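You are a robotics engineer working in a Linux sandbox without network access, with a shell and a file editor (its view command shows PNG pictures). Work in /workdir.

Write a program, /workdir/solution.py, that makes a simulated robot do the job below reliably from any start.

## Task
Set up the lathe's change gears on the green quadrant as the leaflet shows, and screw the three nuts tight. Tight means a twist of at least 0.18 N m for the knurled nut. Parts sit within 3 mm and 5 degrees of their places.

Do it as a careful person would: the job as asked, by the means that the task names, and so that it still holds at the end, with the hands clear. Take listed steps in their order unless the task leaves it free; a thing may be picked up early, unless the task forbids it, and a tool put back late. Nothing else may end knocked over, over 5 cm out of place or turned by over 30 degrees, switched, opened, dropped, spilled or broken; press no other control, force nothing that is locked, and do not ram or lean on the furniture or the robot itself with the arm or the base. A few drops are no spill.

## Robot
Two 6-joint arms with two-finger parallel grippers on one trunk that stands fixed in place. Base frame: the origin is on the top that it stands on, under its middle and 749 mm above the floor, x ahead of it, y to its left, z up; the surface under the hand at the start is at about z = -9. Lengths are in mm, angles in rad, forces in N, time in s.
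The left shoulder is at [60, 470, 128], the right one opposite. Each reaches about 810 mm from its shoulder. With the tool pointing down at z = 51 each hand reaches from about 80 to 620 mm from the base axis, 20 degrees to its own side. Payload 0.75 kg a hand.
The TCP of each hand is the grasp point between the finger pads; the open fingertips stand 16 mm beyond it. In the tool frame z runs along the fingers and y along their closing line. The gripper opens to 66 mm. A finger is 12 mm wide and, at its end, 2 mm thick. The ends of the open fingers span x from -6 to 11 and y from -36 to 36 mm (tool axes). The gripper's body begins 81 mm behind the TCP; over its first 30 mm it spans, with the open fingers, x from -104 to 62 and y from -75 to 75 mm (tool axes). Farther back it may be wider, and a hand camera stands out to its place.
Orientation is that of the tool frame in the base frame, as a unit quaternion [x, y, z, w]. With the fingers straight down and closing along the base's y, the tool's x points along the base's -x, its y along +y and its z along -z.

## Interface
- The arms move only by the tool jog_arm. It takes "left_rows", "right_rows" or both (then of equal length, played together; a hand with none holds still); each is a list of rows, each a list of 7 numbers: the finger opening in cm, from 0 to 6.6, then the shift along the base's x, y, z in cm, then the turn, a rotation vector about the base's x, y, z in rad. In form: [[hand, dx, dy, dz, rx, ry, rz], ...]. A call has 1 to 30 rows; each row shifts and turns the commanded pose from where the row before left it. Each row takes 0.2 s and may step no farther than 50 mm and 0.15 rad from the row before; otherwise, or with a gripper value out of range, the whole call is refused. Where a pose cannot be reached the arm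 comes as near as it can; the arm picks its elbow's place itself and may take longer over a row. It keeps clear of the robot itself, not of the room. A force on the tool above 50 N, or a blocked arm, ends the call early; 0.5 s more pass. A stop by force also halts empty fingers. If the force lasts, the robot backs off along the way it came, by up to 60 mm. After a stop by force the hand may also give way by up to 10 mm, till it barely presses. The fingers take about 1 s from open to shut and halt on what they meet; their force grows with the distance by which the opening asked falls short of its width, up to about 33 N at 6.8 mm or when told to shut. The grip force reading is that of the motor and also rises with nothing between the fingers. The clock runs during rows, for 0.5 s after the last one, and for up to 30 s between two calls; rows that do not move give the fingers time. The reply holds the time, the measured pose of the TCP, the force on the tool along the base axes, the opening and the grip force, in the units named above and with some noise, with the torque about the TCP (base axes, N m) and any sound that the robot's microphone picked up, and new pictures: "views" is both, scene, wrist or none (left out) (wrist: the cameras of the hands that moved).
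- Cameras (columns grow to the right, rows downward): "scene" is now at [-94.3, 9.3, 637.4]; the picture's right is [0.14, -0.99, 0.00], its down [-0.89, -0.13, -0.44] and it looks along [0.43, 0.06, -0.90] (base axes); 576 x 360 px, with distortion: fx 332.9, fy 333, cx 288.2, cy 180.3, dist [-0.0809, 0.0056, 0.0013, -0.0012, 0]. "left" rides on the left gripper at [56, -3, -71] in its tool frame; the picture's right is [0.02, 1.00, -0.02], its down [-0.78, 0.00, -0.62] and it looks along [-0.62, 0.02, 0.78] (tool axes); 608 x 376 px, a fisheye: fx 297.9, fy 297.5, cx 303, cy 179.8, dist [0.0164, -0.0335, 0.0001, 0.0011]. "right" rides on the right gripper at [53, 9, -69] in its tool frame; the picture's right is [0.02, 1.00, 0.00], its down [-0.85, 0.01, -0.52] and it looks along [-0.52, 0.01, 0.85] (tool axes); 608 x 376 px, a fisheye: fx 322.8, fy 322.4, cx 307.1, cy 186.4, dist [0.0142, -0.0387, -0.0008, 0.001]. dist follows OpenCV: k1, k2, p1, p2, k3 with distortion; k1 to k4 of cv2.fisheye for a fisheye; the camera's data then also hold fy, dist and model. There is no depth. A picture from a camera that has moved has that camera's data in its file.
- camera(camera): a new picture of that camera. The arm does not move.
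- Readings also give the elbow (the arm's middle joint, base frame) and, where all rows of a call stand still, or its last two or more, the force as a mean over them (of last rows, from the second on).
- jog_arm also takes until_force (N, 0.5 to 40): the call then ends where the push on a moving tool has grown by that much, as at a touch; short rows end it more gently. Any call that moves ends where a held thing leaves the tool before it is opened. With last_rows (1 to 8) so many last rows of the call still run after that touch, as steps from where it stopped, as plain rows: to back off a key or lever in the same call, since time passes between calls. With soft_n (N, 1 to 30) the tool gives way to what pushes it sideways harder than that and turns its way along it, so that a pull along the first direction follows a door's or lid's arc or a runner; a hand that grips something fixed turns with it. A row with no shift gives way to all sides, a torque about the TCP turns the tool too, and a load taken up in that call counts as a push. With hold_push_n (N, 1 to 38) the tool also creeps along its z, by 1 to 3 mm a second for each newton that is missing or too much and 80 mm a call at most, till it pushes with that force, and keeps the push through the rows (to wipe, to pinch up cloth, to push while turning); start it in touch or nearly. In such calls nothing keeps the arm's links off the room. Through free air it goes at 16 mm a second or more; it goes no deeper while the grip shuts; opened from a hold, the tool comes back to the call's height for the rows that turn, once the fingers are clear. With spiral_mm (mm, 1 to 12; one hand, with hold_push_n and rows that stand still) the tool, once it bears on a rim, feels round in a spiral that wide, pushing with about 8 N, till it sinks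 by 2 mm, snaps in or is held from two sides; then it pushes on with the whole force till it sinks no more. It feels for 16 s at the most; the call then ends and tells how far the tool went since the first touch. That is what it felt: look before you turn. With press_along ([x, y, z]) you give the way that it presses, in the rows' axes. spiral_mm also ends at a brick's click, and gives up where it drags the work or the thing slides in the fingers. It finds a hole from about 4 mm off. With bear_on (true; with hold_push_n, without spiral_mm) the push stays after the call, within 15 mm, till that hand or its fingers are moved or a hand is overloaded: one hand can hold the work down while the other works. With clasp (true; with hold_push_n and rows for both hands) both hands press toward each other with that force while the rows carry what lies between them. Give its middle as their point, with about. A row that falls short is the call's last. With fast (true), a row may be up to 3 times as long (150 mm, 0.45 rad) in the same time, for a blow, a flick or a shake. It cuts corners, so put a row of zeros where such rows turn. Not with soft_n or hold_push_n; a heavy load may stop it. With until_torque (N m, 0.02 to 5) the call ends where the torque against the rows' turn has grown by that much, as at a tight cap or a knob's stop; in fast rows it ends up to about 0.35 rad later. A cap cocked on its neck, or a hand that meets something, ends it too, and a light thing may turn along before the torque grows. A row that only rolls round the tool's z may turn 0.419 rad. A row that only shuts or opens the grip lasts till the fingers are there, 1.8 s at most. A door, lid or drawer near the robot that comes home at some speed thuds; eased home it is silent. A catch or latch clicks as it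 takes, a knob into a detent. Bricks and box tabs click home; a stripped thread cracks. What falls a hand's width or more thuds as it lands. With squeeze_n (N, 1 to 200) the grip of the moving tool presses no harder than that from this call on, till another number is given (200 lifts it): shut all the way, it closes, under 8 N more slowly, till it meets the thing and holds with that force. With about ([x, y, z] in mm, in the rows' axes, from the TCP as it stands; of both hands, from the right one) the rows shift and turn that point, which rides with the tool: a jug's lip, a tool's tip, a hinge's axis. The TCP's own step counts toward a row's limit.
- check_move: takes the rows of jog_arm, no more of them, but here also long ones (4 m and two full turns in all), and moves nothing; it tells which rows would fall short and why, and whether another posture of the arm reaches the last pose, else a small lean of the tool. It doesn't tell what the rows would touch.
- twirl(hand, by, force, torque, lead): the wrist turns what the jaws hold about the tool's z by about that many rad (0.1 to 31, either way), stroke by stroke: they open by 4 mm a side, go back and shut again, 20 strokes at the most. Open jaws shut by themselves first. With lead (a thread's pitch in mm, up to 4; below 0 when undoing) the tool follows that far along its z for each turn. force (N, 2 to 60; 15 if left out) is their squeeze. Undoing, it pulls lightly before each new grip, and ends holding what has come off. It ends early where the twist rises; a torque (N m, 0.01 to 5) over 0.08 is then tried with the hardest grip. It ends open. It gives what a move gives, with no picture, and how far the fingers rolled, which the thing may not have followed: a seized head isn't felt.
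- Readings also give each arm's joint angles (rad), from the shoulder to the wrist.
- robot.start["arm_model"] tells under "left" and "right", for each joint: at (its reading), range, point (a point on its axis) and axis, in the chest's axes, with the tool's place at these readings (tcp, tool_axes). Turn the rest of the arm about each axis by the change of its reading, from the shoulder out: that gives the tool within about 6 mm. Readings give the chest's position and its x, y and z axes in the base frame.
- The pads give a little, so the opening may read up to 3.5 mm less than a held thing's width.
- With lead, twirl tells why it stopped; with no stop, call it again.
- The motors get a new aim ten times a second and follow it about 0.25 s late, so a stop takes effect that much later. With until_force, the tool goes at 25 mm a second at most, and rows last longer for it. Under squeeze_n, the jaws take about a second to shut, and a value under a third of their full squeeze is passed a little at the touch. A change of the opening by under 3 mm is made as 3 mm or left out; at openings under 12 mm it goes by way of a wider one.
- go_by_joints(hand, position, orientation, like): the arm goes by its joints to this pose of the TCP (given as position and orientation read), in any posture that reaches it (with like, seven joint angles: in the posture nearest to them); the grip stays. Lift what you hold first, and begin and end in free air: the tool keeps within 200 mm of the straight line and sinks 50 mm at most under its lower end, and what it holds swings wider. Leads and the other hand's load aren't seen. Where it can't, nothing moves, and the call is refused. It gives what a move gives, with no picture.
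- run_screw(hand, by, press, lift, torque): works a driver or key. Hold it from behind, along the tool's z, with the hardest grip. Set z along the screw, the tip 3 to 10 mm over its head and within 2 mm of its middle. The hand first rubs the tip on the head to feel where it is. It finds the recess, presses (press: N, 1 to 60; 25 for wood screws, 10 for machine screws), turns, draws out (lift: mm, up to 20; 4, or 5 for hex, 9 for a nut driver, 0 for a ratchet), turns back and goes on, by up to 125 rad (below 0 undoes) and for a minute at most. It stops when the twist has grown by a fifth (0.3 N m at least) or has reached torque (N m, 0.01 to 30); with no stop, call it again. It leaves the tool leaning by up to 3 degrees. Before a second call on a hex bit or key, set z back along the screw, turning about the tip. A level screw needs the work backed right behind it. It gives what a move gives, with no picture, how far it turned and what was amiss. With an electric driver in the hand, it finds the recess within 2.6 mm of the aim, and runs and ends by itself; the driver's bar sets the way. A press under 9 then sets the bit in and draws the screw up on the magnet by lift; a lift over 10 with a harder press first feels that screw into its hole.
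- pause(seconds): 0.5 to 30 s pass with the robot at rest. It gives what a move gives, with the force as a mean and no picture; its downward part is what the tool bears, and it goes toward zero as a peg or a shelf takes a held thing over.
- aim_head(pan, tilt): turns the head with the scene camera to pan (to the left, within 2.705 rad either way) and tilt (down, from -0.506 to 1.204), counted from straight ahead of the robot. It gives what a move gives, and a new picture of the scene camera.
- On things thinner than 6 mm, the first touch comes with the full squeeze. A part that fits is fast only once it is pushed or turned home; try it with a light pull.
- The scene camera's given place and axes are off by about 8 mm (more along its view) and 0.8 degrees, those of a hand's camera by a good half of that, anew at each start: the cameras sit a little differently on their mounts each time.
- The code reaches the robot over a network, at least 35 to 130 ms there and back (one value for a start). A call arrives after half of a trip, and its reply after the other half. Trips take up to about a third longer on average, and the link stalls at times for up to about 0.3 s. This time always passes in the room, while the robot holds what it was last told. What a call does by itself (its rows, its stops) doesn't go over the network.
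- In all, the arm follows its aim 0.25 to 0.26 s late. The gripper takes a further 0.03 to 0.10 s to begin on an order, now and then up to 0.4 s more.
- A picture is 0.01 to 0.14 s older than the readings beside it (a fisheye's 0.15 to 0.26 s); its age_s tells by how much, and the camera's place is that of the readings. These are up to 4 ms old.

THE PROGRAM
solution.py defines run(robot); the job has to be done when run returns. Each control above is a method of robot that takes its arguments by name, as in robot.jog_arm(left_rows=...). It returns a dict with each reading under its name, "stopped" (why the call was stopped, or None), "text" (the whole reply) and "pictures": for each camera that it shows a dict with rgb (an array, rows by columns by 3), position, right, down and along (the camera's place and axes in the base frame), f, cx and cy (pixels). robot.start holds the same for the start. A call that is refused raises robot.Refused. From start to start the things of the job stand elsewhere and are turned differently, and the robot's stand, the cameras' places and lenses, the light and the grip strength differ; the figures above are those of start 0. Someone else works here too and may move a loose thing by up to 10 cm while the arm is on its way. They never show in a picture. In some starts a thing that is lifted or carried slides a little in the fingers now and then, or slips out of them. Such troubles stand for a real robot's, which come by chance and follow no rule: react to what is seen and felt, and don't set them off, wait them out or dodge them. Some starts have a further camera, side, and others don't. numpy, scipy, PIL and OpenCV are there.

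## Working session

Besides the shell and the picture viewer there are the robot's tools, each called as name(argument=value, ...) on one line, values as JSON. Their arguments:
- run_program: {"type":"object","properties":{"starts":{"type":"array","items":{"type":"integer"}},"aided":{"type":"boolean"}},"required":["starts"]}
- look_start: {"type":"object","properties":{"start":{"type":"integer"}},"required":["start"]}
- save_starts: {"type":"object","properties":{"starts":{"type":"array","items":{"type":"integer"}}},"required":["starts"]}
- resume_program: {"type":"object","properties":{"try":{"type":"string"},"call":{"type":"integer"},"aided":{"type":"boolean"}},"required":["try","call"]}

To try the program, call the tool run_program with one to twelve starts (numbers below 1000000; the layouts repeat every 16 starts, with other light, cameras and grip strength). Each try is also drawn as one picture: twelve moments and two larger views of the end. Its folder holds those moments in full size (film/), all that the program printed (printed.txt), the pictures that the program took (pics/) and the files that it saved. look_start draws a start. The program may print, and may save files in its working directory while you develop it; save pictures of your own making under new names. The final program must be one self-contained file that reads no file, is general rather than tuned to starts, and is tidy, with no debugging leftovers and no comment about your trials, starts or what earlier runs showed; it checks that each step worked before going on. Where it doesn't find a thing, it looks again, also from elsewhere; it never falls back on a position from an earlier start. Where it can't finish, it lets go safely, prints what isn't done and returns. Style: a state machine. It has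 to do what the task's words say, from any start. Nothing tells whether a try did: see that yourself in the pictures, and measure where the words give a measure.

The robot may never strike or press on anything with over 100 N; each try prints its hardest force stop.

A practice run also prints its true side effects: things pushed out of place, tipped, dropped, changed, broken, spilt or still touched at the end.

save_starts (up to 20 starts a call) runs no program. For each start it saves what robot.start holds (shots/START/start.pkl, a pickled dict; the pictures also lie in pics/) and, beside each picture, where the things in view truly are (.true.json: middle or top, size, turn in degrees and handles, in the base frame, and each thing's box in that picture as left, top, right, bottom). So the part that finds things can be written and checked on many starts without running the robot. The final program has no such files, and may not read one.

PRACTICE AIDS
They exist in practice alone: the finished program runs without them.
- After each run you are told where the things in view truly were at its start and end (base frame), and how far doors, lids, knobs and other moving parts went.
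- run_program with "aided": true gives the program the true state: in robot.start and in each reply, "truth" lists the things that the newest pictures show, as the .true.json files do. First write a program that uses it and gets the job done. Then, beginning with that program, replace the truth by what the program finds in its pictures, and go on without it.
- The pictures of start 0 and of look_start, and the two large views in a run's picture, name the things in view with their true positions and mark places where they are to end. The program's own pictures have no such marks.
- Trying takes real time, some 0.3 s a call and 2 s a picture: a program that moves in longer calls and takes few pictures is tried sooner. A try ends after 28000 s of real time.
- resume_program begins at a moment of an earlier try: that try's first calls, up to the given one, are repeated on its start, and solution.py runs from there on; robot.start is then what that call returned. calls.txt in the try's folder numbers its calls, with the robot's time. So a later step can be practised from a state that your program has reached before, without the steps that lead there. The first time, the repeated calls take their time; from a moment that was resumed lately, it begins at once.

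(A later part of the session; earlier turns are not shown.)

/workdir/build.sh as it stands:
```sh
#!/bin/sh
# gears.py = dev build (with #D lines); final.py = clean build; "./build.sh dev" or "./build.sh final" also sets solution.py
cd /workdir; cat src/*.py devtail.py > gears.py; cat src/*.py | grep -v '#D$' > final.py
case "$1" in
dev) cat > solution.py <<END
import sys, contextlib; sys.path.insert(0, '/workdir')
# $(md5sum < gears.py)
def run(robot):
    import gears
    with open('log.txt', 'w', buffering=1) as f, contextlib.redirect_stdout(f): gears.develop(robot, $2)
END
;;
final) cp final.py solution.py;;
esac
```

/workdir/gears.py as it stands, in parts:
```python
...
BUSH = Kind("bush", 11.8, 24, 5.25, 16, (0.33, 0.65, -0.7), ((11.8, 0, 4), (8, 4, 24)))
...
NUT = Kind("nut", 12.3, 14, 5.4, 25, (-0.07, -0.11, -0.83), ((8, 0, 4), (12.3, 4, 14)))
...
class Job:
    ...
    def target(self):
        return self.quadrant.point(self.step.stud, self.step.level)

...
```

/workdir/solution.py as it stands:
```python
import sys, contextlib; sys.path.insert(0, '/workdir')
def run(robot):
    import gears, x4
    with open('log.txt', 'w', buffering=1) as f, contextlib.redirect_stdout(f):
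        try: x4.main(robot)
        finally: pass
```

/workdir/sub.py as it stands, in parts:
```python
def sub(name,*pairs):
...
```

```bash
cd /workdir && cat src/e_calib.py src/f_outline.py src/g_quadrant.py devtail.py
```

```text
# ---------------------------------------------------------------- calibration on the bench's grain

def bare_wood(shot):
    """Where a picture shows the bench top itself."""
    hues = shot.hues(1.0)
    if shot.arm:
        dark = (hues[..., 2] < np.percentile(hues[:140, :, 2], 70) - 0.9).astype(np.uint8)
        free = cv2.dilate(cv2.erode(dark, disc(2)), disc(7)) == 0
        sample = hues[:140][free[:140]]
    else:
        free = np.ones(hues.shape[:2], bool)
        sample = Chart((60, -330), (420, 330), 0, 5).draw(shot, hues)[0].reshape(-1, 3)
    wood = (np.abs(hues - np.median(sample, axis=0)) < (0.09, 0.17, 0.6)).all(-1) & free
    wood = cv2.morphologyEx(wood.astype(np.uint8), cv2.MORPH_CLOSE, disc(1))
    return cv2.erode(wood, disc(3 if shot.arm else 1)), free.astype(np.uint8)


def grain(shot, usable, chart):
    """The bench's markings seen from above, and where they are known."""
    grey = blurred(shot.log.mean(-1), 0.7 * chart.step if shot.arm else 0.4)
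    drawn, known = chart.draw(shot, np.dstack([grey, usable.astype(np.float32)]))
    steep = length(chart.points[..., :2] - shot.eye[:2]) < 1.4 * (shot.eye[2] - chart.z)
    known = (known & steep & (drawn[..., 1] > 0.9)).astype(np.float32)
    fine, broad = (blurred(drawn[..., 0] * known, s) / (blurred(known, s) + 1e-4) for s in (0.9, 4.0))
    return np.clip(fine - broad, -0.15, 0.15) * known, known


def find_marks(reference, marks, view, half, reach):
    """Where the marks of a reference chart lie in another one: their numbers and cells."""
    image, known = view
    whole = cv2.blur(known, (2 * half + 1,) * 2) > 0.9
    numbers, cells, wide = [], [], half + reach
    image = np.pad(image, wide)
    for number, (x, y) in enumerate(marks):
        if not whole[y, x]:
            continue
        patch = reference[y - half:y + half + 1, x - half:x + half + 1]
        score = cv2.matchTemplate(image[y:y + 2 * wide + 1, x:x + 2 * wide + 1], patch, cv2.TM_CCOEFF_NORMED)
        _, best, _, (i, j) = cv2.minMaxLoc(score)
        if best > (0.5 if reach > half else 0.7) and 0 < min(i, j) and max(i, j) < 2 * reach:
            numbers.append(number)
            cells.append((x + i - reach + peak_offset(score[j, i - 1:i + 2]),
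                          y + j - reach + peak_offset(score[j - 1:j + 2, i])))
    return np.array(numbers, int), np.reshape(cells, (-1, 2))


class Calibration:
    """Finds the arms' errors, the scene camera's pose and the bench's height: those with which
    all pictures put the bench's markings in the same places."""

    SCENE_SPREAD = np.r_[8, 8, 10, 0.014, 0.014, 0.014]
    SHOT_SPREAD = np.repeat([0.15, 0.0005], 3)
    PASSES = ((2.5, 20), (2.0, 6), (1.0, 6), (1.0, 3))

    def __init__(self, arms, scene, shots, bench):
        self.arms, self.shots, self.bench = arms, [scene] + shots, bench
        self.first_bench = bench
        self.spread = np.concatenate([[10], *(arm.SPREAD for arm in arms), self.SCENE_SPREAD,
                                      np.tile(self.SHOT_SPREAD, len(shots))])
        self.values = np.zeros(len(self.spread))
        self.shared = len(self.spread) - 6 * len(self.shots)

    def apply(self, values):
        values = values * self.spread
        self.bench = self.first_bench + values[0]
        for arm, errors in zip(self.arms, np.split(values[1:self.shared], len(self.arms))):
            arm.errors = errors
        for shot, own in zip(self.shots, values[self.shared:].reshape(-1, 6)):
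            shot.pose = nudged(shot.arm.camera_pose(shot) if shot.arm else shot.told, own)
        return np.array([shifted(shot.pose, -self.bench * UP) for shot in self.shots])

    def influence(self):
        """How each unknown moves each camera against the bench."""
        base, columns = self.apply(self.values), []
        for k in range(self.shared):
            moved = self.apply(self.values + 0.01 * np.eye(len(self.values))[k])
            columns.append(np.concatenate([difference(a, b) for a, b in zip(moved, base)]) / 0.01)
        return np.hstack([np.array(columns).T, np.diag(self.spread[self.shared:])])

    def sightings(self, masks, step, reach):
        chart, half = Chart((-20, -480), (540, 480), self.bench, step), 10
        rough = step > 1
        views = [grain(shot, mask[rough], chart) for shot, mask in zip(self.shots, masks)]
        sources = views[:1] if rough else views[1:]
        count = sum(known for _, known in sources)
        reference = sum(image for image, _ in sources) / np.maximum(count, 1)
        covered = (count > (0 if rough else 1)).astype(np.uint8)
        covered = cv2.erode(covered, np.ones((2 * half + 1,) * 2), borderValue=0)
        corners = cv2.goodFeaturesToTrack(reference, 500, 0.001, 7 if rough else 10, mask=covered, blockSize=7)
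        if corners is None:
            raise Setback("the bench shows no markings")
        marks = corners[:, 0].astype(int)
        shots, numbers, rays = [], [], []
        for k, (shot, view) in enumerate(zip(self.shots, views)):
            found, cells = find_marks(reference, marks, view, half, reach)
            shots.append(np.full(len(found), k))
            numbers.append(found)
            rays.append((chart.place(cells) - shot.eye) @ shot.pose[:3, :3])
        return np.concatenate(shots), np.concatenate(numbers), np.vstack(rays)

    def adjust(self, shots, marks, rays, tolerances):
        """Robust least squares; each mark lies at the weighted mean of its sightings."""
        count, rows = len(self.shots), np.arange(len(shots))
        trust = np.where(shots == 0, 5.0 if tolerances[-1] > 1 else 0.2, 1.0)
        weight = trust
        for tolerance in tolerances:
            influence, poses = self.influence(), self.apply(self.values)[shots]
            way = np.einsum("nij,nj->ni", poses[:, :3, :3], rays)
            way *= -poses[:, 2, 3:] / way[:, 2:]
            slide = np.eye(3)[:2] - (way[:, :2] / way[:, 2:])[:, :, None] * UP
            swing = slide @ np.cross(np.eye(3), way[:, None, :]).transpose(0, 2, 1)
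            slope = np.zeros((len(rows), count, 2, 6))
            slope[rows, shots] = np.concatenate([slide, swing], -1)
            table = np.concatenate([slope.transpose(0, 2, 1, 3).reshape(len(rows), 2, -1),
                                    (poses[:, :2, 3] + way[:, :2])[:, :, None]], -1)
            sums = np.zeros((marks.max() + 1,) + table.shape[1:])
            np.add.at(sums, marks, table * weight[:, None, None])
            table -= sums[marks] / np.bincount(marks, weight)[marks, None, None]
            miss = length(table[:, :, -1])
            weight = trust / (1 + (miss / tolerance) ** 2 * np.minimum(trust, 1)) ** 2
            table = (table * np.sqrt(weight)[:, None, None] / tolerance).reshape(2 * len(rows), -1)
            normal = influence.T @ (table[:, :-1].T @ table)
            self.values -= np.linalg.solve(normal[:, :-1] @ influence + np.eye(len(self.values)),
                                           normal[:, -1] + self.values)
        self.apply(self.values)
        shared = np.bincount(marks)[marks] > 2
        return np.bincount(shots[shared & (miss < 0.6)], minlength=count)

    def solve(self):
        """Fits everything; returns how many markings agree in each hand picture."""
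        masks = [bare_wood(shot) for shot in self.shots]
        for step, reach in self.PASSES:
            tolerances = np.geomspace(0.6 * step * reach, 1.2 * step if step > 1 else 0.5, 4 + reach // 2)
            agreed = self.adjust(*self.sightings(masks, step, reach), tolerances)
        return agreed[1:]


# ---------------------------------------------------------------- fitting outlines to pictures

def strokes(points):
    """The short straight pieces of a line through these points."""
    return np.stack([points[:-1], points[1:]], 1)


def arc(centre, radius, middle=0.0, span=2 * np.pi, pace=1.5):
    count = max(int(radius * span / pace), 3)
    return strokes(np.asarray(centre) + radius * spokes(middle + np.linspace(-span, span, count + 1) / 2))


def line(start, end, pace=2.0):
    return strokes(np.linspace(start, end, max(int(length(np.subtract(end, start)) / pace), 1) + 1))


def outline(dark=(), bright=(), edges=()):
    """Joins strokes that run anticlockwise round dark patches, round bright ones and round any.
    Also tells which of the resulting strokes have to be darker on their left."""
    sided = [*dark, *(pieces[:, ::-1] for pieces in bright)]
    pieces = np.concatenate([*sided, *edges])
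    return pieces, np.arange(len(pieces)) < sum(map(len, sided))


def across(shot, pieces):
    """Middles, directions and outward normals of strokes in a picture."""
    pixels = shot.project(pieces)
    along = pixels[..., 1, :] - pixels[..., 0, :]
    return pixels.mean(-2), along, unit(along[..., ::-1] * [-1, 1])


def contrast(inner, outer, sided):
    """How clear an edge between two colours is."""
    step = (outer - inner)[..., :3]
    strength = np.where(sided, np.maximum(step.sum(-1), 0) / 1.7, length(step))
    return strength * (inner[..., 3] + outer[..., 3] < 0.5)


def search_outline(shot, pieces, sided, shifts):
    """The share of an outline that lies on edges of the picture, for each of these shifts."""
    middles, _, normals = across(shot, pieces + shifts[:, None, None])
    inner, outer = (shot.read(shot.colours, middles + side * normals) for side in (-1.5, 1.5))
    level = (inner + outer)[..., :3].mean(-1) + 40
    return (np.tanh(contrast(inner, outer, sided) / (0.25 * level)) * shot.shows(middles)).mean(-1)


def nearest_edges(shot, pieces, sided, reach):
    """For each stroke the picture's edge near it: its pixel, its normal and how clear it is."""
    middles, along, normals = across(shot, pieces)
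    offsets = np.arange(-reach - 1.5, reach + 1.6, 0.5)
    pixels = middles[:, None] + offsets[:, None] * normals[:, None]
    profiles = sum(shot.read(shot.colours, pixels + t * along[:, None]) for t in (-0.33, 0, 0.33)) / 3
    strength = contrast(profiles[:, :-4], profiles[:, 4:], sided[:, None])
    middle = strength[:, 1:-1]
    peaks = middle * ((middle >= strength[:, :-2]) & (middle > strength[:, 2:]))
    peaks *= (strength[:, :-2] > 0) & (strength[:, 2:] > 0)
    best, rows = (np.sqrt(peaks) / (1 + (offsets[3:-3] / reach) ** 2)).argmax(1), np.arange(len(pieces))
    offset = offsets[3 + best] + 0.5 * peak_offset([strength[rows, best + k] for k in range(3)])
    clear = np.clip((peaks[rows, best] - 6) / 20, 0, 1) * shot.shows(middles, 4)
    return middles + offset[:, None] * normals, normals, clear


def fit_outline(shots, shape, guess, spread, reaches=(4, 2, 1.5)):
    """The values near guess with which shape(values, eye) lies best on the pictures' edges,
    and the share of the outline that then does."""
    guess, spread = np.array(guess, float), np.array(spread, float)
    steps, identity = np.zeros(len(guess)), np.eye(len(guess))
    for reach in reaches:
        misses, slopes, weights = [], [], []
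        for shot in shots:
            pieces, sided = shape(guess + steps * spread, shot.eye)
            found, normals, clear = nearest_edges(shot, pieces, sided, reach)
            moved = [shape(guess + (steps + 1e-3 * row) * spread, shot.eye)[0] for row in identity]
            apart = ((shot.project(np.array([pieces, *moved])).mean(2) - found) * normals).sum(-1)
            misses.append(apart[0])
            slopes.append((apart[1:] - apart[0]).T / 1e-3)
            weights.append(clear)
        miss, slope, clear = (np.concatenate(table) for table in (misses, slopes, weights))
        for tolerance in np.geomspace(reach, 0.4 * reach, 4):
            weighted = slope.T * (clear / (1 + (miss / tolerance) ** 2) ** 2 / tolerance ** 2)
            step = -np.linalg.solve(weighted @ slope + identity, weighted @ miss + steps)
            steps, miss = steps + step, miss + slope @ step
    return guess + steps * spread, float(np.mean(np.sqrt(clear) * (np.abs(miss) < 0.7)))


# ---------------------------------------------------------------- the quadrant

class Quadrant:
    """The green plate. Its frame lies at the foot of the middle stud, x pointing away from the red dot.
    All its lengths, and those of the parts, are nominal ones that are multiplied by its scale."""

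    PLATE, STUD, SPACING = 30.0, 41.5, 42.0

    def __init__(self, shots, near, bench):
        middle, yaw = self.rough(shots, near, bench)
        fits = [fit_outline(shots, self.shape, [*middle[:2], bench + self.PLATE * scale, yaw, scale],
                            [4, 4, 2, 0.05, 0.04], (6, 4, 3, 2, 1.5, 1.5)) for scale in (0.93, 1.0, 1.07)]
        values, share = max(fits, key=lambda fit: fit[1])
        if share < 0.5:
            raise Setback("the quadrant was not found")
        self.pose, self.yaw, self.scale = flat_frame(*values[:4]), values[3], values[4]

    @classmethod
    def spot(cls, scene, bench):
        """The middle of the greenest patch that the scene camera sees."""
        chart = Chart((100, -320), (430, 320), bench + cls.PLATE, 2)
        hues = chart.draw(scene, scene.hues(0.5))[0]
        hues -= np.median(hues, axis=(0, 1))
        green = (hues[..., 0] < -0.25) & (hues[..., 1] > -0.3) & (hues[..., 2] < -0.2)
        return chart.places[blurred(green.astype(np.float32), 16).argmax()]

    def rough(self, shots, near, bench):
        chart = Chart(near[:2] - 125, near[:2] + 125, bench + self.PLATE, 1.0)
        layers = []
        for shot in shots:
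            drawn, known = chart.draw(shot, np.dstack([shot.hues(0.7), shot.colours[..., 3]]))
            layers.append(np.ma.masked_array(drawn[..., :2], np.dstack([~known | (drawn[..., 3] > 0)] * 2)))
        hues = np.ma.median(np.ma.stack(layers), axis=0).filled(0)
        green = (np.abs(hues - np.median(hues[110:140, 110:140], axis=(0, 1))) < (0.12, 0.1)).all(-1)
        green = cv2.morphologyEx(green.astype(np.uint8), cv2.MORPH_OPEN, disc(2))
        contours = cv2.findContours(green, cv2.RETR_EXTERNAL, cv2.CHAIN_APPROX_NONE)[0]
        if not contours:
            raise Setback("the quadrant was not found")
        plate = cv2.fillConvexPoly(0 * green, cv2.convexHull(max(contours, key=cv2.contourArea)), 1) > 0
        middle = chart.points[plate].mean(0, dtype=float)
        away = unit(middle - chart.points[plate][blurred(hues[..., 0], 3)[plate].argmax()])
        return middle + 6 * away, bearing(away)

    def shape(self, values, eye):
        pose, scale = flat_frame(*values[:4]), values[4]
        eye = carry(inverse(pose), eye) / scale
        narrow, wide = arc([56.6, 0, 0], 20.7, 0, 2.908, 3), arc([-48.3, 0, 0], 32.9, np.pi, 3.375, 3)
        edges = [narrow, wide, line(narrow[-1, 1], wide[0, 0], 4), line(wide[-1, 1], narrow[0, 0], 4),
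                 arc([-71, 0, 0], 5.55)]
        for stud in (-1, 0, 1):
            foot = np.array([stud * self.SPACING, 0, 0])
            toward = bearing(eye - foot)
            edges += [arc(foot + self.STUD * UP, 3.8, pace=1), arc(foot, 4.9, toward, 3)]
            for side in (-1.5, 1.5):
                flank = foot + 4.9 * spokes(toward + side)
                edges.append(line(flank, flank + (self.STUD - 3) * UP, 3))
        pieces, sided = outline(edges=edges)
        return carry(pose, pieces * scale), sided

    def distance(self, points):
        """How far points lie from the quadrant and from all that may come onto its studs."""
        top, scale = self.pose[2, 3], self.scale
        return np.min([box_distance(points, self.pose, np.multiply(half, scale), top + height * scale)
                       for half, height in (((86, 43), -16), ((82, 33), 0), ((68, 28), 54))], axis=0)

    def point(self, stud, height=0.0):
        """A point on a stud's axis."""
        return carry(self.pose, self.scale * np.array([stud * self.SPACING, 0, height]))




import pickle, os, time, sys
np.set_printoptions(precision=1, suppress=True, linewidth=200)
S6 = np.array([1, 1, 1, 1e3, 1e3, 1e3]); REC = []; TRACE = []; STATES = []; CALLS = [0]; TAG = ['']
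Arm.__getstate__ = lambda a: {k: v for k, v in a.__dict__.items() if k not in ('robot', 'reply')}
Job.__getstate__ = Arm.__getstate__
Shot.__getstate__ = lambda a: {k: v for k, v in a.__dict__.items() if k not in ('log', 'colours', 'fingers')}
Shot.__setstate__ = lambda a, d: a.__dict__.update(d, log=np.log(d['rgb'].astype(np.float32) + 10))
Chart.__getstate__ = lambda a: {k: v for k, v in a.__dict__.items() if k != 'points'}
class Counted:
    def __init__(s, r): s.r, s.start, s.Refused = r, r.start, r.Refused
    def __getattr__(s, n):
        def f(**k):
            CALLS[0] += 1
            r = getattr(s.r, n)(**k)
            if r.get('heard'): print('  HEARD', CALLS[0], r['heard'])
            return r
        return f
def add(name, thing):
    with open(name + '.pks', 'ab') as f: pickle.dump(thing, f)
def stream(run, name):
    import glob
    run, = glob.glob(f'/workdir/runs/{run}')
    if os.path.exists(f'{run}/{name}.pkl'): return pickle.load(open(f'{run}/{name}.pkl', 'rb'))
    f, out = open(f'{run}/{name}.pks', 'rb'), []
    try:
        while True: out.append(pickle.load(f))
    except EOFError: return out
def trace(a): add('trace', (CALLS[0], TAG[0], a.hand, a.reply['clock'], a.pose, a.force, a.reply[a.hand + '_ft_torque'], a.width, a.aim, a.joints))
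def say(job, state):
    import zlib
    TAG[0] = state.value; add('states', (CALLS[0], state, zlib.compress(pickle.dumps(job), 1)))
    print(f'{CALLS[0]} {state.value}' + (f' == {job.step}' if state is State.SURVEY else ''), end='\n' if state in (State.SURVEY, State.RECOVER, State.FINISH) else ' ')
def keep(tag, shot, part, *text):
    add('shots', (f'{CALLS[0]} {tag}', shot, part)); print(' ', tag, *text)
def dump(name, *things): pickle.dump(things, open(name + '.pkl', 'wb'))
def develop(robot, resume=None):
    robot = Counted(robot)
    try:
        if resume:
            CALLS[0], state, job = [s for s in stream(resume[0], 'states') if s[0] == resume[1]][-1]
            import zlib
            job = pickle.loads(zlib.decompress(job)); job.robot = robot
            for a in job.arms: a.robot = robot; a.note(robot.start)
            Job.prepare = lambda self: state
            if len(resume) > 2: resume[2](job)
        else: job = Job(robot)
        job.run()
    finally:
        print('cpu %.0f' % time.process_time(), 'mem', __import__('resource').getrusage(0).ru_maxrss >> 10)
def resumed(robot, run, call):
    import zlib
    robot = Counted(robot); CALLS[0] = call
    job = pickle.loads(zlib.decompress([s for s in stream(run, 'states') if s[0] <= call][-1][2])); job.robot = robot
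    for a in job.arms: a.robot = robot; a.note(robot.start)
    return job
Kind.__new__ = lambda cls, name, *rest: {k.name: k for k in KINDS}[name]
Part.tilt = 0.0
Room.__setstate__ = lambda a, d: a.__dict__.update(d, gaps=d.get('gaps') or [d['gap'], d['gap'] * 0 + 999])
Job.regrips, Job.on_stud, Job.felt_home, Job.released_at = 0, False, False, 0.0

_tp, _seat = ArmModel.true_pose, ArmModel.seat
def _old(self, joints):
    if len(self.errors) > 16: return _tp(self, joints)
    pose, points, axes = self.chain(joints)
    arms = np.array([points[4], points[4], pose[:3, 3], pose[:3, 3]]) - points[1:5]
    levers = (arms[:, 0] * axes[1:5, 1] - arms[:, 1] * axes[1:5, 0]) / 300
    return self.read_pose(joints + self.errors[:6] + np.r_[0, levers * self.errors[6:10], 0])
ArmModel.true_pose = _old
Shot.mount = cached_property(lambda s: inverse(s.arm.read_pose(s.joints)) @ s.told); Shot.mount.__set_name__(Shot, 'mount')
```

```bash
cd /workdir && cat src/h_parts.py src/i_bench.py src/j_room.py
```

```text
# ---------------------------------------------------------------- the parts

class Kind(NamedTuple):
    """A sort of part. Its colour is given in hues, as the difference from the bench's wood. One that
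    can fall over is also given as drums (radius, bottom, top), of which the last is the one to grip."""
    name: str
    radius: float
    height: float
    bore: float
    grip: float
    colour: tuple
    drums: tuple = ()
    teeth: int = 0

    @property
    def push_fit(self):
        return self.bore > 8

    @property
    def waist(self):
        return np.mean(self.drums[-1][1:]) if self.drums else self.height / 2


def gear(material, teeth, colour):
    return Kind(f"{material} gear", 0.75 * teeth + 1.4, 10, 8.9, 1.5 * teeth + 2.6, colour, teeth=teeth)


BUSH = Kind("bush", 11.8, 24, 5.25, 16, (0.33, 0.65, -0.7), ((11.8, 0, 4), (8, 4, 24)))
COLLAR = Kind("collar", 11.9, 10, 8.9, 24, (-0.32, -0.42, -0.5), ((11.9, 0, 10),))
NUT = Kind("nut", 12.3, 14, 5.4, 25, (-0.07, -0.11, -0.83), ((8, 0, 4), (12.3, 4, 14)))
BAR = Kind("tie bar", 56, 8, 6.25, 22, (-0.1, -0.15, 0))
STEEL = gear("steel", 20, (-0.04, -0.07, -0.4))
BRASS = gear("brass", 24, (0.08, 0.48, -0.4))
FIBRE = gear("fibre", 32, (0.33, 0.24, -0.55))
IRON = gear("iron", 36, (-0.09, -0.17, -0.66))
NYLON = gear("nylon", 28, (-0.08, -0.15, 0.2))
KINDS = (BUSH, COLLAR, NUT, BAR, STEEL, BRASS, FIBRE, IRON, NYLON)
# The tilts at which small parts can come to rest after a fall.
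FALLEN = {BUSH: (1.76, np.pi), COLLAR: (np.pi / 2,), NUT: (np.pi / 2, np.pi)}


class Part:
    """A loose part. Its frame lies in the middle of its underside, x along the bar or through a tooth.
    One that has fallen over is tilted about its y axis."""

    # How far the hand can lean, either way, with its fingertips at the bench.
    LEAN = 0.72

    def __init__(self, kind, scale, place, yaw=0.0, tilt=0.0):
        self.kind, self.scale, self.tilt, self.ground = kind, scale, tilt, place[2]
        self.height = kind.height * scale
        self.pose = self.resting(place, yaw, tilt)

    def resting(self, place, yaw, tilt):
        """The pose in which it touches a level surface, with its waist above place."""
        turn = rot(yaw * UP) @ rot([0, tilt, 0])
        lowest = min((z * np.cos(tilt) - radius * abs(np.sin(tilt)) for radius, *ends in self.kind.drums for z in ends),
                     default=0)
        return frame(turn, place - self.scale * np.r_[self.kind.waist * turn[:2, 2], lowest])

    @property
    def place(self):
        return carry(self.pose, self.scale * self.kind.waist * UP)

    @property
    def yaw(self):
        return yaw_of(self.pose)

    def holds(self):
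        """Costs and poses of the ways to take it: squarely to fit it, leaning to stand it up or shift it."""
        kind = self.kind
        if self.tilt:
            for yaw in turn_of(12 if self.tilt > 3 else 1) + self.yaw:
                for lean in np.linspace(0, self.LEAN, 5):
                    for turn in (facing(yaw, lean), facing(yaw + np.pi, -lean)):
                        pose = frame(turn, self.place - turn @ (3, 0, 8.5))
                        lowest = carry(pose, [(-4, 0, 16), (10, 0, 16)])[:, 2].min()
                        yield 3 + 9 * (self.LEAN - lean), shifted(pose, max(self.ground + 1.5 - lowest, 0) * UP)
            return
        depth = (self.height - {BUSH: 8, NUT: 6}.get(kind, 2)) / 2
        for lean in (0, -0.2, 0.2, -0.4, 0.4, -0.6, 0.6):
            pad = (0 if kind is NUT and not lean else 2.5, 0, 16 - depth)
            for along in (0, -22, 22) if kind is BAR else (0,):
                point = carry(self.pose, (along, 0, self.height - depth + 3 * abs(lean)))
                for yaw in turn_of(2 if kind is BAR else 24) + self.yaw:
                    turn = facing(yaw, lean)
                    yield 3 * bool(lean or along) + 4 * abs(lean) + abs(along) / 25, frame(turn, point - turn @ pad)

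    def outline(self, eye, toothed=True):
        """The edges that show from a place, in the part's own frame."""
        kind, top = self.kind, self.kind.height * UP
        eye = carry(inverse(self.pose), eye)
        toward = bearing(eye)
        dark, bright, edges = [arc(top, kind.bore, pace=0.8)], [], []
        if self.tilt:
            dark, edges = [], [self.drum_edges(eye)]
        elif kind is BAR:
            ends = [arc(top + 45 * spokes(way), 11, way, np.pi, 2) for way in (0, np.pi)]
            edges = ends + [line(a[-1, 1], b[0, 0]) for a, b in (ends, ends[::-1])]
            dark += [dark[0] + Quadrant.SPACING * spokes(way) for way in (0, np.pi)]
        elif kind is BUSH:
            flanks = 8 * spokes([toward - 1.45, toward + 1.45])
            edges = [line(flank + 4 * UP, flank + 22 * UP) for flank in flanks]
            bright = [arc(top, 7.2), arc(2.8 * UP, kind.radius - 0.3, toward, 3.4)]
            dark.append(arc(0.3 * UP, kind.radius, toward, 2.4))
        elif not kind.teeth:
            edges, bright = [arc(top, kind.radius, toward + np.pi, 3.6)], [arc(top, kind.radius - 0.1, toward, 2.6)]
            dark.append(arc((4.5 if kind is NUT else 0.3) * UP, kind.radius, toward, 2.4))
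        elif toothed:
            tooth = top + [[kind.radius - depth, side, 0] for depth, side in
                           ((2.9, -1.25), (1.5, -1.0), (0.1, -0.4), (0.1, 0.4), (1.5, 1.0), (2.9, 1.25))]
            for angle in turn_of(kind.teeth):
                near = np.cos(angle - toward) > 0.2
                (bright if near else edges).append(strokes(tooth @ rot(angle * UP).T)[[0, 1, 3, 4]])
        pieces, sided = outline(dark, bright, edges)
        return pieces * self.scale, sided

    def drum_edges(self, eye):
        """The rims and flanks that the part does not hide itself."""
        kind = self.kind
        edges = [arc(z * UP, kind.bore, pace=1) for z in (0, kind.height)]
        for radius, *ends in kind.drums:
            edges += [arc(z * UP, radius) for z in ends]
            edges += [line(*(flank + z * UP for z in ends), 1.5)
                      for flank in radius * spokes(bearing(eye) + np.array([-1.5, 1.5]))]
        pieces = np.concatenate(edges)
        rays = pieces.mean(1)[:, None] + np.arange(1, 30)[:, None] * unit(eye)
        within = [(length(rays[..., :2]) < radius - 0.1) & (rays[..., 2] > low) & (rays[..., 2] < high)
                  for radius, low, high in kind.drums]
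        return pieces[~np.any(within, axis=(0, 2))]

    def find_teeth(self, shot):
        """Turns the frame onto a tooth; returns how plainly the rim has this gear's count of them."""
        angles = turn_of(240)
        ring = (self.kind.radius - 1.7) * spokes(angles) + self.kind.height * UP
        pixels = shot.project(carry(self.pose, self.scale * ring))
        seen = shot.uncovered(pixels) & (np.cos(angles - bearing(carry(inverse(self.pose), shot.eye))) > 0.1)
        if seen.sum() < 40:
            return 0.0
        rim = shot.read(shot.colours, pixels[None])[0, :, :3].mean(1)
        ripple = rim - gaussian_filter1d(rim, 4, mode="wrap")
        ripple /= np.sqrt(gaussian_filter1d(ripple ** 2, 8, mode="wrap") + 2)
        wave = (ripple * np.exp(1j * self.kind.teeth * angles))[seen].mean()
        self.pose = self.pose @ frame(rot(np.angle(wave) / self.kind.teeth * UP))
        return np.sqrt(2) * abs(wave)

    def fit(self, shot, any_light=False):
        """Shifts and turns the part onto its edges; returns the share of them that fits."""
        pieces, sided = self.outline(shot.eye)
        seen = shot.uncovered(shot.project(carry(self.pose, pieces.mean(1))))
        if seen.mean() < 0.4:
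            return 0.0

        def shape(values, eye):
            return carry(nudged(self.pose, values), pieces[seen]), sided[seen] & (not any_light)

        values, share = fit_outline([shot], shape, np.zeros(6), (2, 2, 0.4, 0.002, 0.002, 0.1 if self.tilt else 0.03),
                                    (2.5, 2, 1.5))
        self.pose = nudged(self.pose, values)
        return share

    def guesses(self, shot, reach, turns):
        """The poses nearby at which the part's outline best meets the picture's edges."""
        grid = Chart((-reach, -reach), (reach + 0.1, reach + 0.1), 0, 1.0).points
        start, pivot, shifts, ranked = self.pose, frame(place=self.place), grid.reshape(-1, 3), []
        for turn in turns:
            self.pose = pivot @ frame(rot(turn * UP)) @ inverse(pivot) @ start
            pieces, sided = (table[::2] for table in self.outline(shot.eye, toothed=False))
            score = search_outline(shot, carry(self.pose, pieces), sided, shifts).astype(np.float32)
            peaks = score == cv2.dilate(score.reshape(grid.shape[:2]), disc(3)).ravel()
            ranked += [(score[k], shifted(self.pose, shifts[k])) for k in np.flatnonzero(peaks)]
        return [pose for _, pose in sorted(ranked, key=lambda entry: -entry[0])[:3 + len(turns) // 4]]

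    def locate(self, shot, reach, turns=(0,)):
        """Looks for the part around its pose; returns how sure the find is, from 0 to 1."""
        finds = []
        for self.pose in self.guesses(shot, reach, turns):
            plain = self.find_teeth(shot) if self.kind.teeth else 1
            share = self.fit(shot)
            plain = self.find_teeth(shot) if self.kind.teeth else plain
            finds.append((min(share, plain), self.pose))
        sure, self.pose = max(finds, key=lambda find: find[0])
        return sure

    def follow(self, shot, reach):
        """The same for a part that has likely kept its pose, though it may now lie in the hand's shade."""
        kept = self.fit(shot, any_light=True), self.pose
        sure, self.pose = max([kept, (self.locate(shot, reach), self.pose)], key=lambda find: find[0])
        return sure


# ---------------------------------------------------------------- what lies on the bench

def box_distance(points, pose, half, top):
    """How far points lie outside an upright box."""
    local = np.abs(carry(inverse(pose), points)[..., :2]) - half
    return outside(np.concatenate([local, points[..., 2:] - top], -1))


def drum_distance(points, centre, radius, top):
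    return outside(np.stack([length(points[..., :2] - centre[:2]) - radius, points[..., 2] - top], -1))


def outside(gaps):
    return length(np.maximum(gaps, 0)) + np.minimum(gaps.max(-1), 0)


def robot_distance(points):
    """How far points lie from the robot's own mast, and from its arms' pedestals and foot plates."""
    points = np.where([False, True, False], np.abs(points), points)
    leaned = points + np.maximum(points[..., 2:] - 100, 0) * (0.3, 0, 0)
    drums = (((0, 0), 58, 48), ((0, 0), 46, 72), ((0, 0), 36, 108),
             ((60, 470), 70, 82), ((60, 470), 50, 170), ((-50, 470), 65, 60))
    return np.min([drum_distance(leaned, (0, 0), 24, 700), box_distance(points, frame(place=(15, 470, 0)), (153, 118), 14),
                   *(drum_distance(points, *drum) for drum in drums)], axis=0)


class Spot(NamedTuple):
    """Something that lies on the bench: a round patch, or one drawn out by span to both sides."""
    place: np.ndarray
    radius: float
    colour: np.ndarray
    span: float = 0.0
    yaw: float = 0.0

    def unlike(self, kind, scale):
        """By how many standard deviations this differs from a part of that kind."""
        size = (self.radius + self.span) / scale - kind.radius - 1.2
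        return length(np.r_[size / 1.3, (self.colour - kind.colour) / (0.08, 0.17, 0.25)])

    def identify(self, shot, scale):
        """The part, standing or fallen over, that a close and slanting picture shows here, or None."""
        finds = []
        for kind in (kind for kind in KINDS if (kind is BAR) == bool(self.span)):
            unlike = self.unlike(kind, scale)
            for tilt in (0, *FALLEN.get(kind, ())) if unlike < 5 else (0,):
                turns = np.linspace(-0.1, 0.1, 5) if self.span else turn_of(24 if 0 < tilt < 3 else 1)
                part = Part(kind, scale, self.place, self.yaw, tilt)
                sure = part.locate(shot, 9, turns)
                part.sure = sure  #D
                finds.append((sure - 0.03 * np.clip(unlike - 3, 0, 6) - 0.06 * bool(tilt), part))
        sure, part = max(finds, key=lambda find: find[0])
        part.finds = " ".join("%s%.0f:%.2f" % (p.kind.name[:2], p.tilt, u) for u, p in finds if u > sure - 0.25)  #D
        return part if sure > 0.42 else None

    def distance(self, points):
        way = spokes(self.yaw)
        along = np.clip((points - self.place) @ way, -self.span, self.span)
        tall = self.radius < 17 and not self.span
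        return drum_distance(points - along[..., None] * way, self.place, self.radius,
                             self.place[2] + (26 if tall else 12))


class Overview:
    """One picture of the bench, seen from above and sorted into wood, large things and loose ones."""

    def __init__(self, shot, bench, around=None):
        self.bench, self.whole = bench, around is None
        corners = ((-160, -640), (800, 640)) if self.whole else (around[:2] - 150, around[:2] + 150)
        self.chart = Chart(*corners, bench + 6, 2)
        drawn, known = self.chart.draw(shot, np.dstack([shot.hues(1.2 if shot.arm else 0.6), shot.colours[..., 3]]))
        self.hues, self.known = drawn[..., :3], known & (drawn[..., 3] == 0)
        self.odd, strange = self.against_wood((240, 0), (300, 480)) if self.whole else self.against_wood(around[:2], 150)
        strange = strange.astype(np.float32)
        solid = (strange > np.clip(0.45 * cv2.dilate(cv2.blur(strange, (7, 7)), disc(5)), 3.8, 13)) & self.known
        self.solid = cv2.morphologyEx(solid.astype(np.uint8), cv2.MORPH_CLOSE, disc(1))
        _, gaps, sizes, _ = cv2.connectedComponentsWithStats(1 - self.solid, connectivity=4)
        self.solid[sizes[gaps, cv2.CC_STAT_AREA] < 130] = 1

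    def against_wood(self, centre, half):
        """How each cell's colour differs from the wood's in that zone, and by how many standard deviations."""
        x, y = np.moveaxis(np.clip((self.chart.points[..., :2] - centre) / half, -1.1, 1.1), -1, 0)
        terms = np.dstack([x ** 0, x, y, x * x, x * y, y * y])
        zone = (np.abs(x) < 1) & (np.abs(y) < 1) & self.known
        middle = zone & (np.abs(x) < 0.7) & (np.abs(y) < 0.7)
        off = (np.abs(self.hues - np.median(self.hues[middle], axis=0)) / (0.06, 0.1, 0.3)).max(-1)
        wood = middle & (off <= max(np.percentile(off[middle], 20), 1))
        for _ in range(5):
            odd = self.hues - terms @ np.linalg.lstsq(terms[wood], self.hues[wood], rcond=None)[0]
            scatter = np.cov(odd[wood].T) + np.diag([0.006, 0.008, 0.05]) ** 2
            strange = length(odd @ np.linalg.cholesky(np.linalg.inv(scatter)))
            wood = zone & (strange < 2.8)
        return odd, strange + 6 * np.maximum(odd[..., 2] - 0.1, 0)

    def large(self, quadrant):
        """The leaflet, boxes, and whatever lies beyond the bench's edges."""
        solid = self.solid * (quadrant.distance(self.chart.points) > 10) if quadrant else self.solid
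        cores = cv2.morphologyEx(np.pad(solid, 50, "edge"), cv2.MORPH_OPEN, disc(21))[50:-50, 50:-50]
        return cv2.dilate(cores, disc(9)) & cv2.morphologyEx(solid, cv2.MORPH_OPEN, disc(4))

    def top(self):
        """The bench's top, with all that stands on it."""
        wood = cv2.morphologyEx((1 - self.solid) * self.known, cv2.MORPH_OPEN, disc(12))
        _, patches, sizes, _ = cv2.connectedComponentsWithStats(wood)
        cells = np.argwhere(patches == 1 + sizes[1:, cv2.CC_STAT_AREA].argmax())[:, ::-1]
        return cv2.fillConvexPoly(0 * wood, cv2.convexHull(np.ascontiguousarray(cells, np.int32)), 1)

    def long_spot(self, loose, scale):
        """The patch that has the tie bar's shape, if there is one."""
        around, finds = Chart((-74, -74), (75, 75), 0, self.chart.step).points, []
        for yaw in np.arange(0, np.pi, 0.05):
            gap = Spot(np.zeros(3), 11 * scale, None, 45 * scale, yaw).distance(around)
            inner, ring = gap < 0, np.abs(gap - 7) < 3
            score = cv2.filter2D(loose, cv2.CV_32F, inner / inner.sum() - ring / ring.sum())
            finds.append((*cv2.minMaxLoc(score)[1::2], yaw))
        score, cell, yaw = max(finds)
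        if score < 0.58:
            return None
        return Spot(np.r_[self.chart.place(cell)[:2], self.bench], 12 * scale, np.array(BAR.colour), 45 * scale, yaw)

    def spots(self, quadrant):
        points = self.chart.points
        usable = (np.abs(points[..., :2] - (270, 0)) < (360, 600)).all(-1) & (self.large(quadrant) == 0)
        usable &= self.top() > 0 if self.whole else True
        loose = self.solid * (usable & (robot_distance(points) > 2) & (quadrant.distance(points) > 2))
        bar = self.long_spot(loose, quadrant.scale)
        found = [bar] if bar else []
        if bar:
            loose[bar.distance(points) < 5] = 0
        while True:
            depth = blurred(cv2.distanceTransform(loose, cv2.DIST_L2, cv2.DIST_MASK_PRECISE), 0.8)
            _, radius, _, cell = cv2.minMaxLoc(depth)
            if radius < 2.6:
                return found
            patch = cv2.circle(0 * loose, cell, int(1.3 * radius + 3.5), 1, -1) & loose > 0
            loose[patch] = 0
            found.append(Spot(np.r_[points[patch].mean(0)[:2], self.bench],
                              self.chart.step * np.sqrt(patch.sum() / np.pi), self.odd[patch].mean(0)))


# ---------------------------------------------------------------- keeping clear of things

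def hand_balls(opening):
    """Balls that enclose the hand with some room to spare: x, y, z in tool axes, and radius."""
    finger = [(0, 1.5, 13, 5), (6, 1.5, 13, 5), (-2, 4, 2, 7), (8, 4, 2, 7), (4, 7, -14, 15),
              (3, 10, -32, 22), (-14, 16, -56, 24), (14, 16, -56, 24)]
    body = [(0, 58, -92, 34), (0, 20, -92, 36), (56, 0, -82, 24), (-85, 12, -116, 38),
            (-45, 0, -120, 33), (0, 0, -140, 50), (0, 0, -195, 55)]
    half = np.vstack([np.add(finger, (0, opening / 2, 0, 0)), body])
    return np.vstack([half, half * (1, -1, 1, 1)])


class Option(NamedTuple):
    """A pose that a hand might take."""
    cost: float
    arm: Arm
    pose: np.ndarray


class Room:
    """Plans moves through free air from what an overview shows."""

    CRUISE = 135
    HUBS = ((260, 200), (190, 150), (320, 280))

    def __init__(self, overview, quadrant, spots=()):
        self.chart, self.bench = overview.chart, overview.bench
        self.quadrant, self.spots = quadrant, list(spots)
        ahead = self.chart.points[..., 0]
        self.gaps = []
        for mask in (overview.large(quadrant) * (ahead > 200), (1 - overview.top()) * (ahead > 450)):
            inside, around = (np.minimum(cv2.distanceTransform(side, cv2.DIST_L2, 5), 500) for side in (mask, 1 - mask))
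            self.gaps.append((around - inside) * self.chart.step)

    def distance(self, points):
        """How far points lie from everything. Large things count as boxes and as leaning boards,
        and the bench's far edges as walls."""
        cells = (points[..., :2] - self.chart.low) / self.chart.step
        gap, wall = (map_coordinates(gaps, [cells[..., 1], cells[..., 0]], order=1, mode="nearest") for gaps in self.gaps)
        height = points[..., 2] - self.bench
        return np.min([outside(np.stack([gap, height - 55], -1)), np.maximum(0.9 * gap + 0.43 * height, height - 300),
                       wall, robot_distance(points), *(thing.distance(points) for thing in (self.quadrant, *self.spots))],
                      axis=0)

    def clearance(self, poses, opening):
        balls = hand_balls(opening)
        points = np.array([carry(pose, balls[:, :3]) for pose in poses])
        return (self.distance(points) - balls[:, 3]).min(-1)

    def above(self, pose):
        return at_height(pose, max(pose[2, 3], self.bench + self.CRUISE))

    def priced(self, options, opening, margin=0):
        """Those options to which the hand can come straight down, dearer by how awkward they are."""
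        options = list(options)
        clear = [self.clearance([shifted(option.pose, lift * UP) for option in options], opening) - margin
                 for lift in (0, 20, 50, 110) if options]
        for option, *room in zip(options, *clear):
            arm, wrist = option.arm, carry(option.pose, -200 * UP)
            turn = wrapped(yaw_of(option.pose) - arm.outward(wrist) - 0.3 * arm.side)
            if min(room) > 0 and 170 < arm.stretch(wrist) < 580:
                cost = max(14 - min(room), 0) / 7 + 0.15 * abs(turn) + ((arm.stretch(wrist) - 400) / 170) ** 4
                yield option._replace(cost=option.cost + cost)

    def route(self, arm, goal):
        """The roomiest aims that lead over everything to above a pose, or None."""
        first, last, routes = arm.true_pose(arm.aim), self.above(goal), []
        hubs = [(x, y * arm.side, max(min(first[2, 3], last[2, 3]), self.bench + self.CRUISE)) for x, y in self.HUBS]
        for way in [[], *([frame(first[:3, :3], hub), frame(last[:3, :3], hub)] for hub in hubs)]:
            aims = [arm.solve(pose) for pose in (*way, last)]
            if any(aim is None for aim in aims):
                continue
            poses = arm.path(aims, 20, arm.true_pose)
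            wrists = np.array([carry(pose, -200 * UP) for pose in poses])
            clear = np.minimum(self.clearance(poses, arm.opening), arm.stretch(wrists) - 190)
            routes.append((clear.min() - min(clear[0], clear[-1], 25), aims))
            if routes[-1][0] > -2:
                break
        loss, aims = max(routes, key=lambda route: route[0], default=(-np.inf, None))
        return aims if loss > -12 else None

    def choose(self, options):
        """The first option that its arm can reach with some play, and the aims that lead above it."""
        for option in options[:150]:
            arm, pose = option.arm, option.pose
            aim = arm.solve(pose)
            aims = None if aim is None or aim[4] < Arm.LEAST_WRIST else self.route(arm, pose)
            if aims:
                play = [arm.solve(shifted(pose, by + lift * UP), aim) for lift in (35, 0) for by in 11 * spokes(turn_of(4))]
                if all(aim is not None for aim in play) and arm.allowed(aims + play):
                    return option, aims
        raise NoWay("no hand can get there")

    def rise(self, arm):
        """Lifts a hand straight up to where it travels, drawing it in if the arm is too short for that."""
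        if arm.pose[2, 3] < self.bench + self.CRUISE - 15:
            goal = self.above(arm.pose)
            short = arm.solve(goal, arm.joints) is None
            arm.reach(shifted(goal, -30 * short * spokes(arm.outward(goal[:3, 3]))))
```

```bash
cd /workdir && cat sub.py && python3 - <<'E'
from sub import sub
sub('k_', '''    def height_of(self, level):''', '''    @property
    def leeway(self):
        """How far above its seat a part may be felt and count as home: more once it has withstood further tries."""
        return min(2.5 + 0.5 * self.setbacks, 4)

    def height_of(self, level):''',
'''        limit = self.height_of(BUSH.height) - 1.8 if kind.push_fit else 12.3 * self.scale if kind is NUT else 4
        return (self.arm.pose @ self.grip)[2, 3] - self.target[2] < limit''',
'''        height = (self.arm.pose @ self.grip)[2, 3] - self.target[2]
        if kind.push_fit:
            return height < self.height_of(BUSH.height) - 1.8
        return height < (12.3 * self.scale if kind is NUT else self.leeway)''',
'''        if height > min(2.5 + 0.5 * self.setbacks, 4):''', '''        if height > self.leeway:''')
E
./build.sh dev && python3 -c "import gears, final" && cat solution.py
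```

```text
def sub(name,*pairs):
    import glob
    p,=glob.glob(f'/workdir/src/{name}*') or [f'/workdir/{name}']; t=open(p).read()
    for a,b in zip(pairs[::2],pairs[1::2]):
        if isinstance(a,tuple):
            i=t.index(a[0]); j=t.index(a[1],i) if a[1] else len(t); t=t[:i]+b+t[j:]
        else:
            assert t.count(a)==1,(t.count(a),a); t=t.replace(a,b)
    open(p,'w').write(t)
import sys, contextlib; sys.path.insert(0, '/workdir')
# 153d811b978d4041ce949b1019c5d205  -
def run(robot):
    import gears
    with open('log.txt', 'w', buffering=1) as f, contextlib.redirect_stdout(f): gears.develop(robot, )
```

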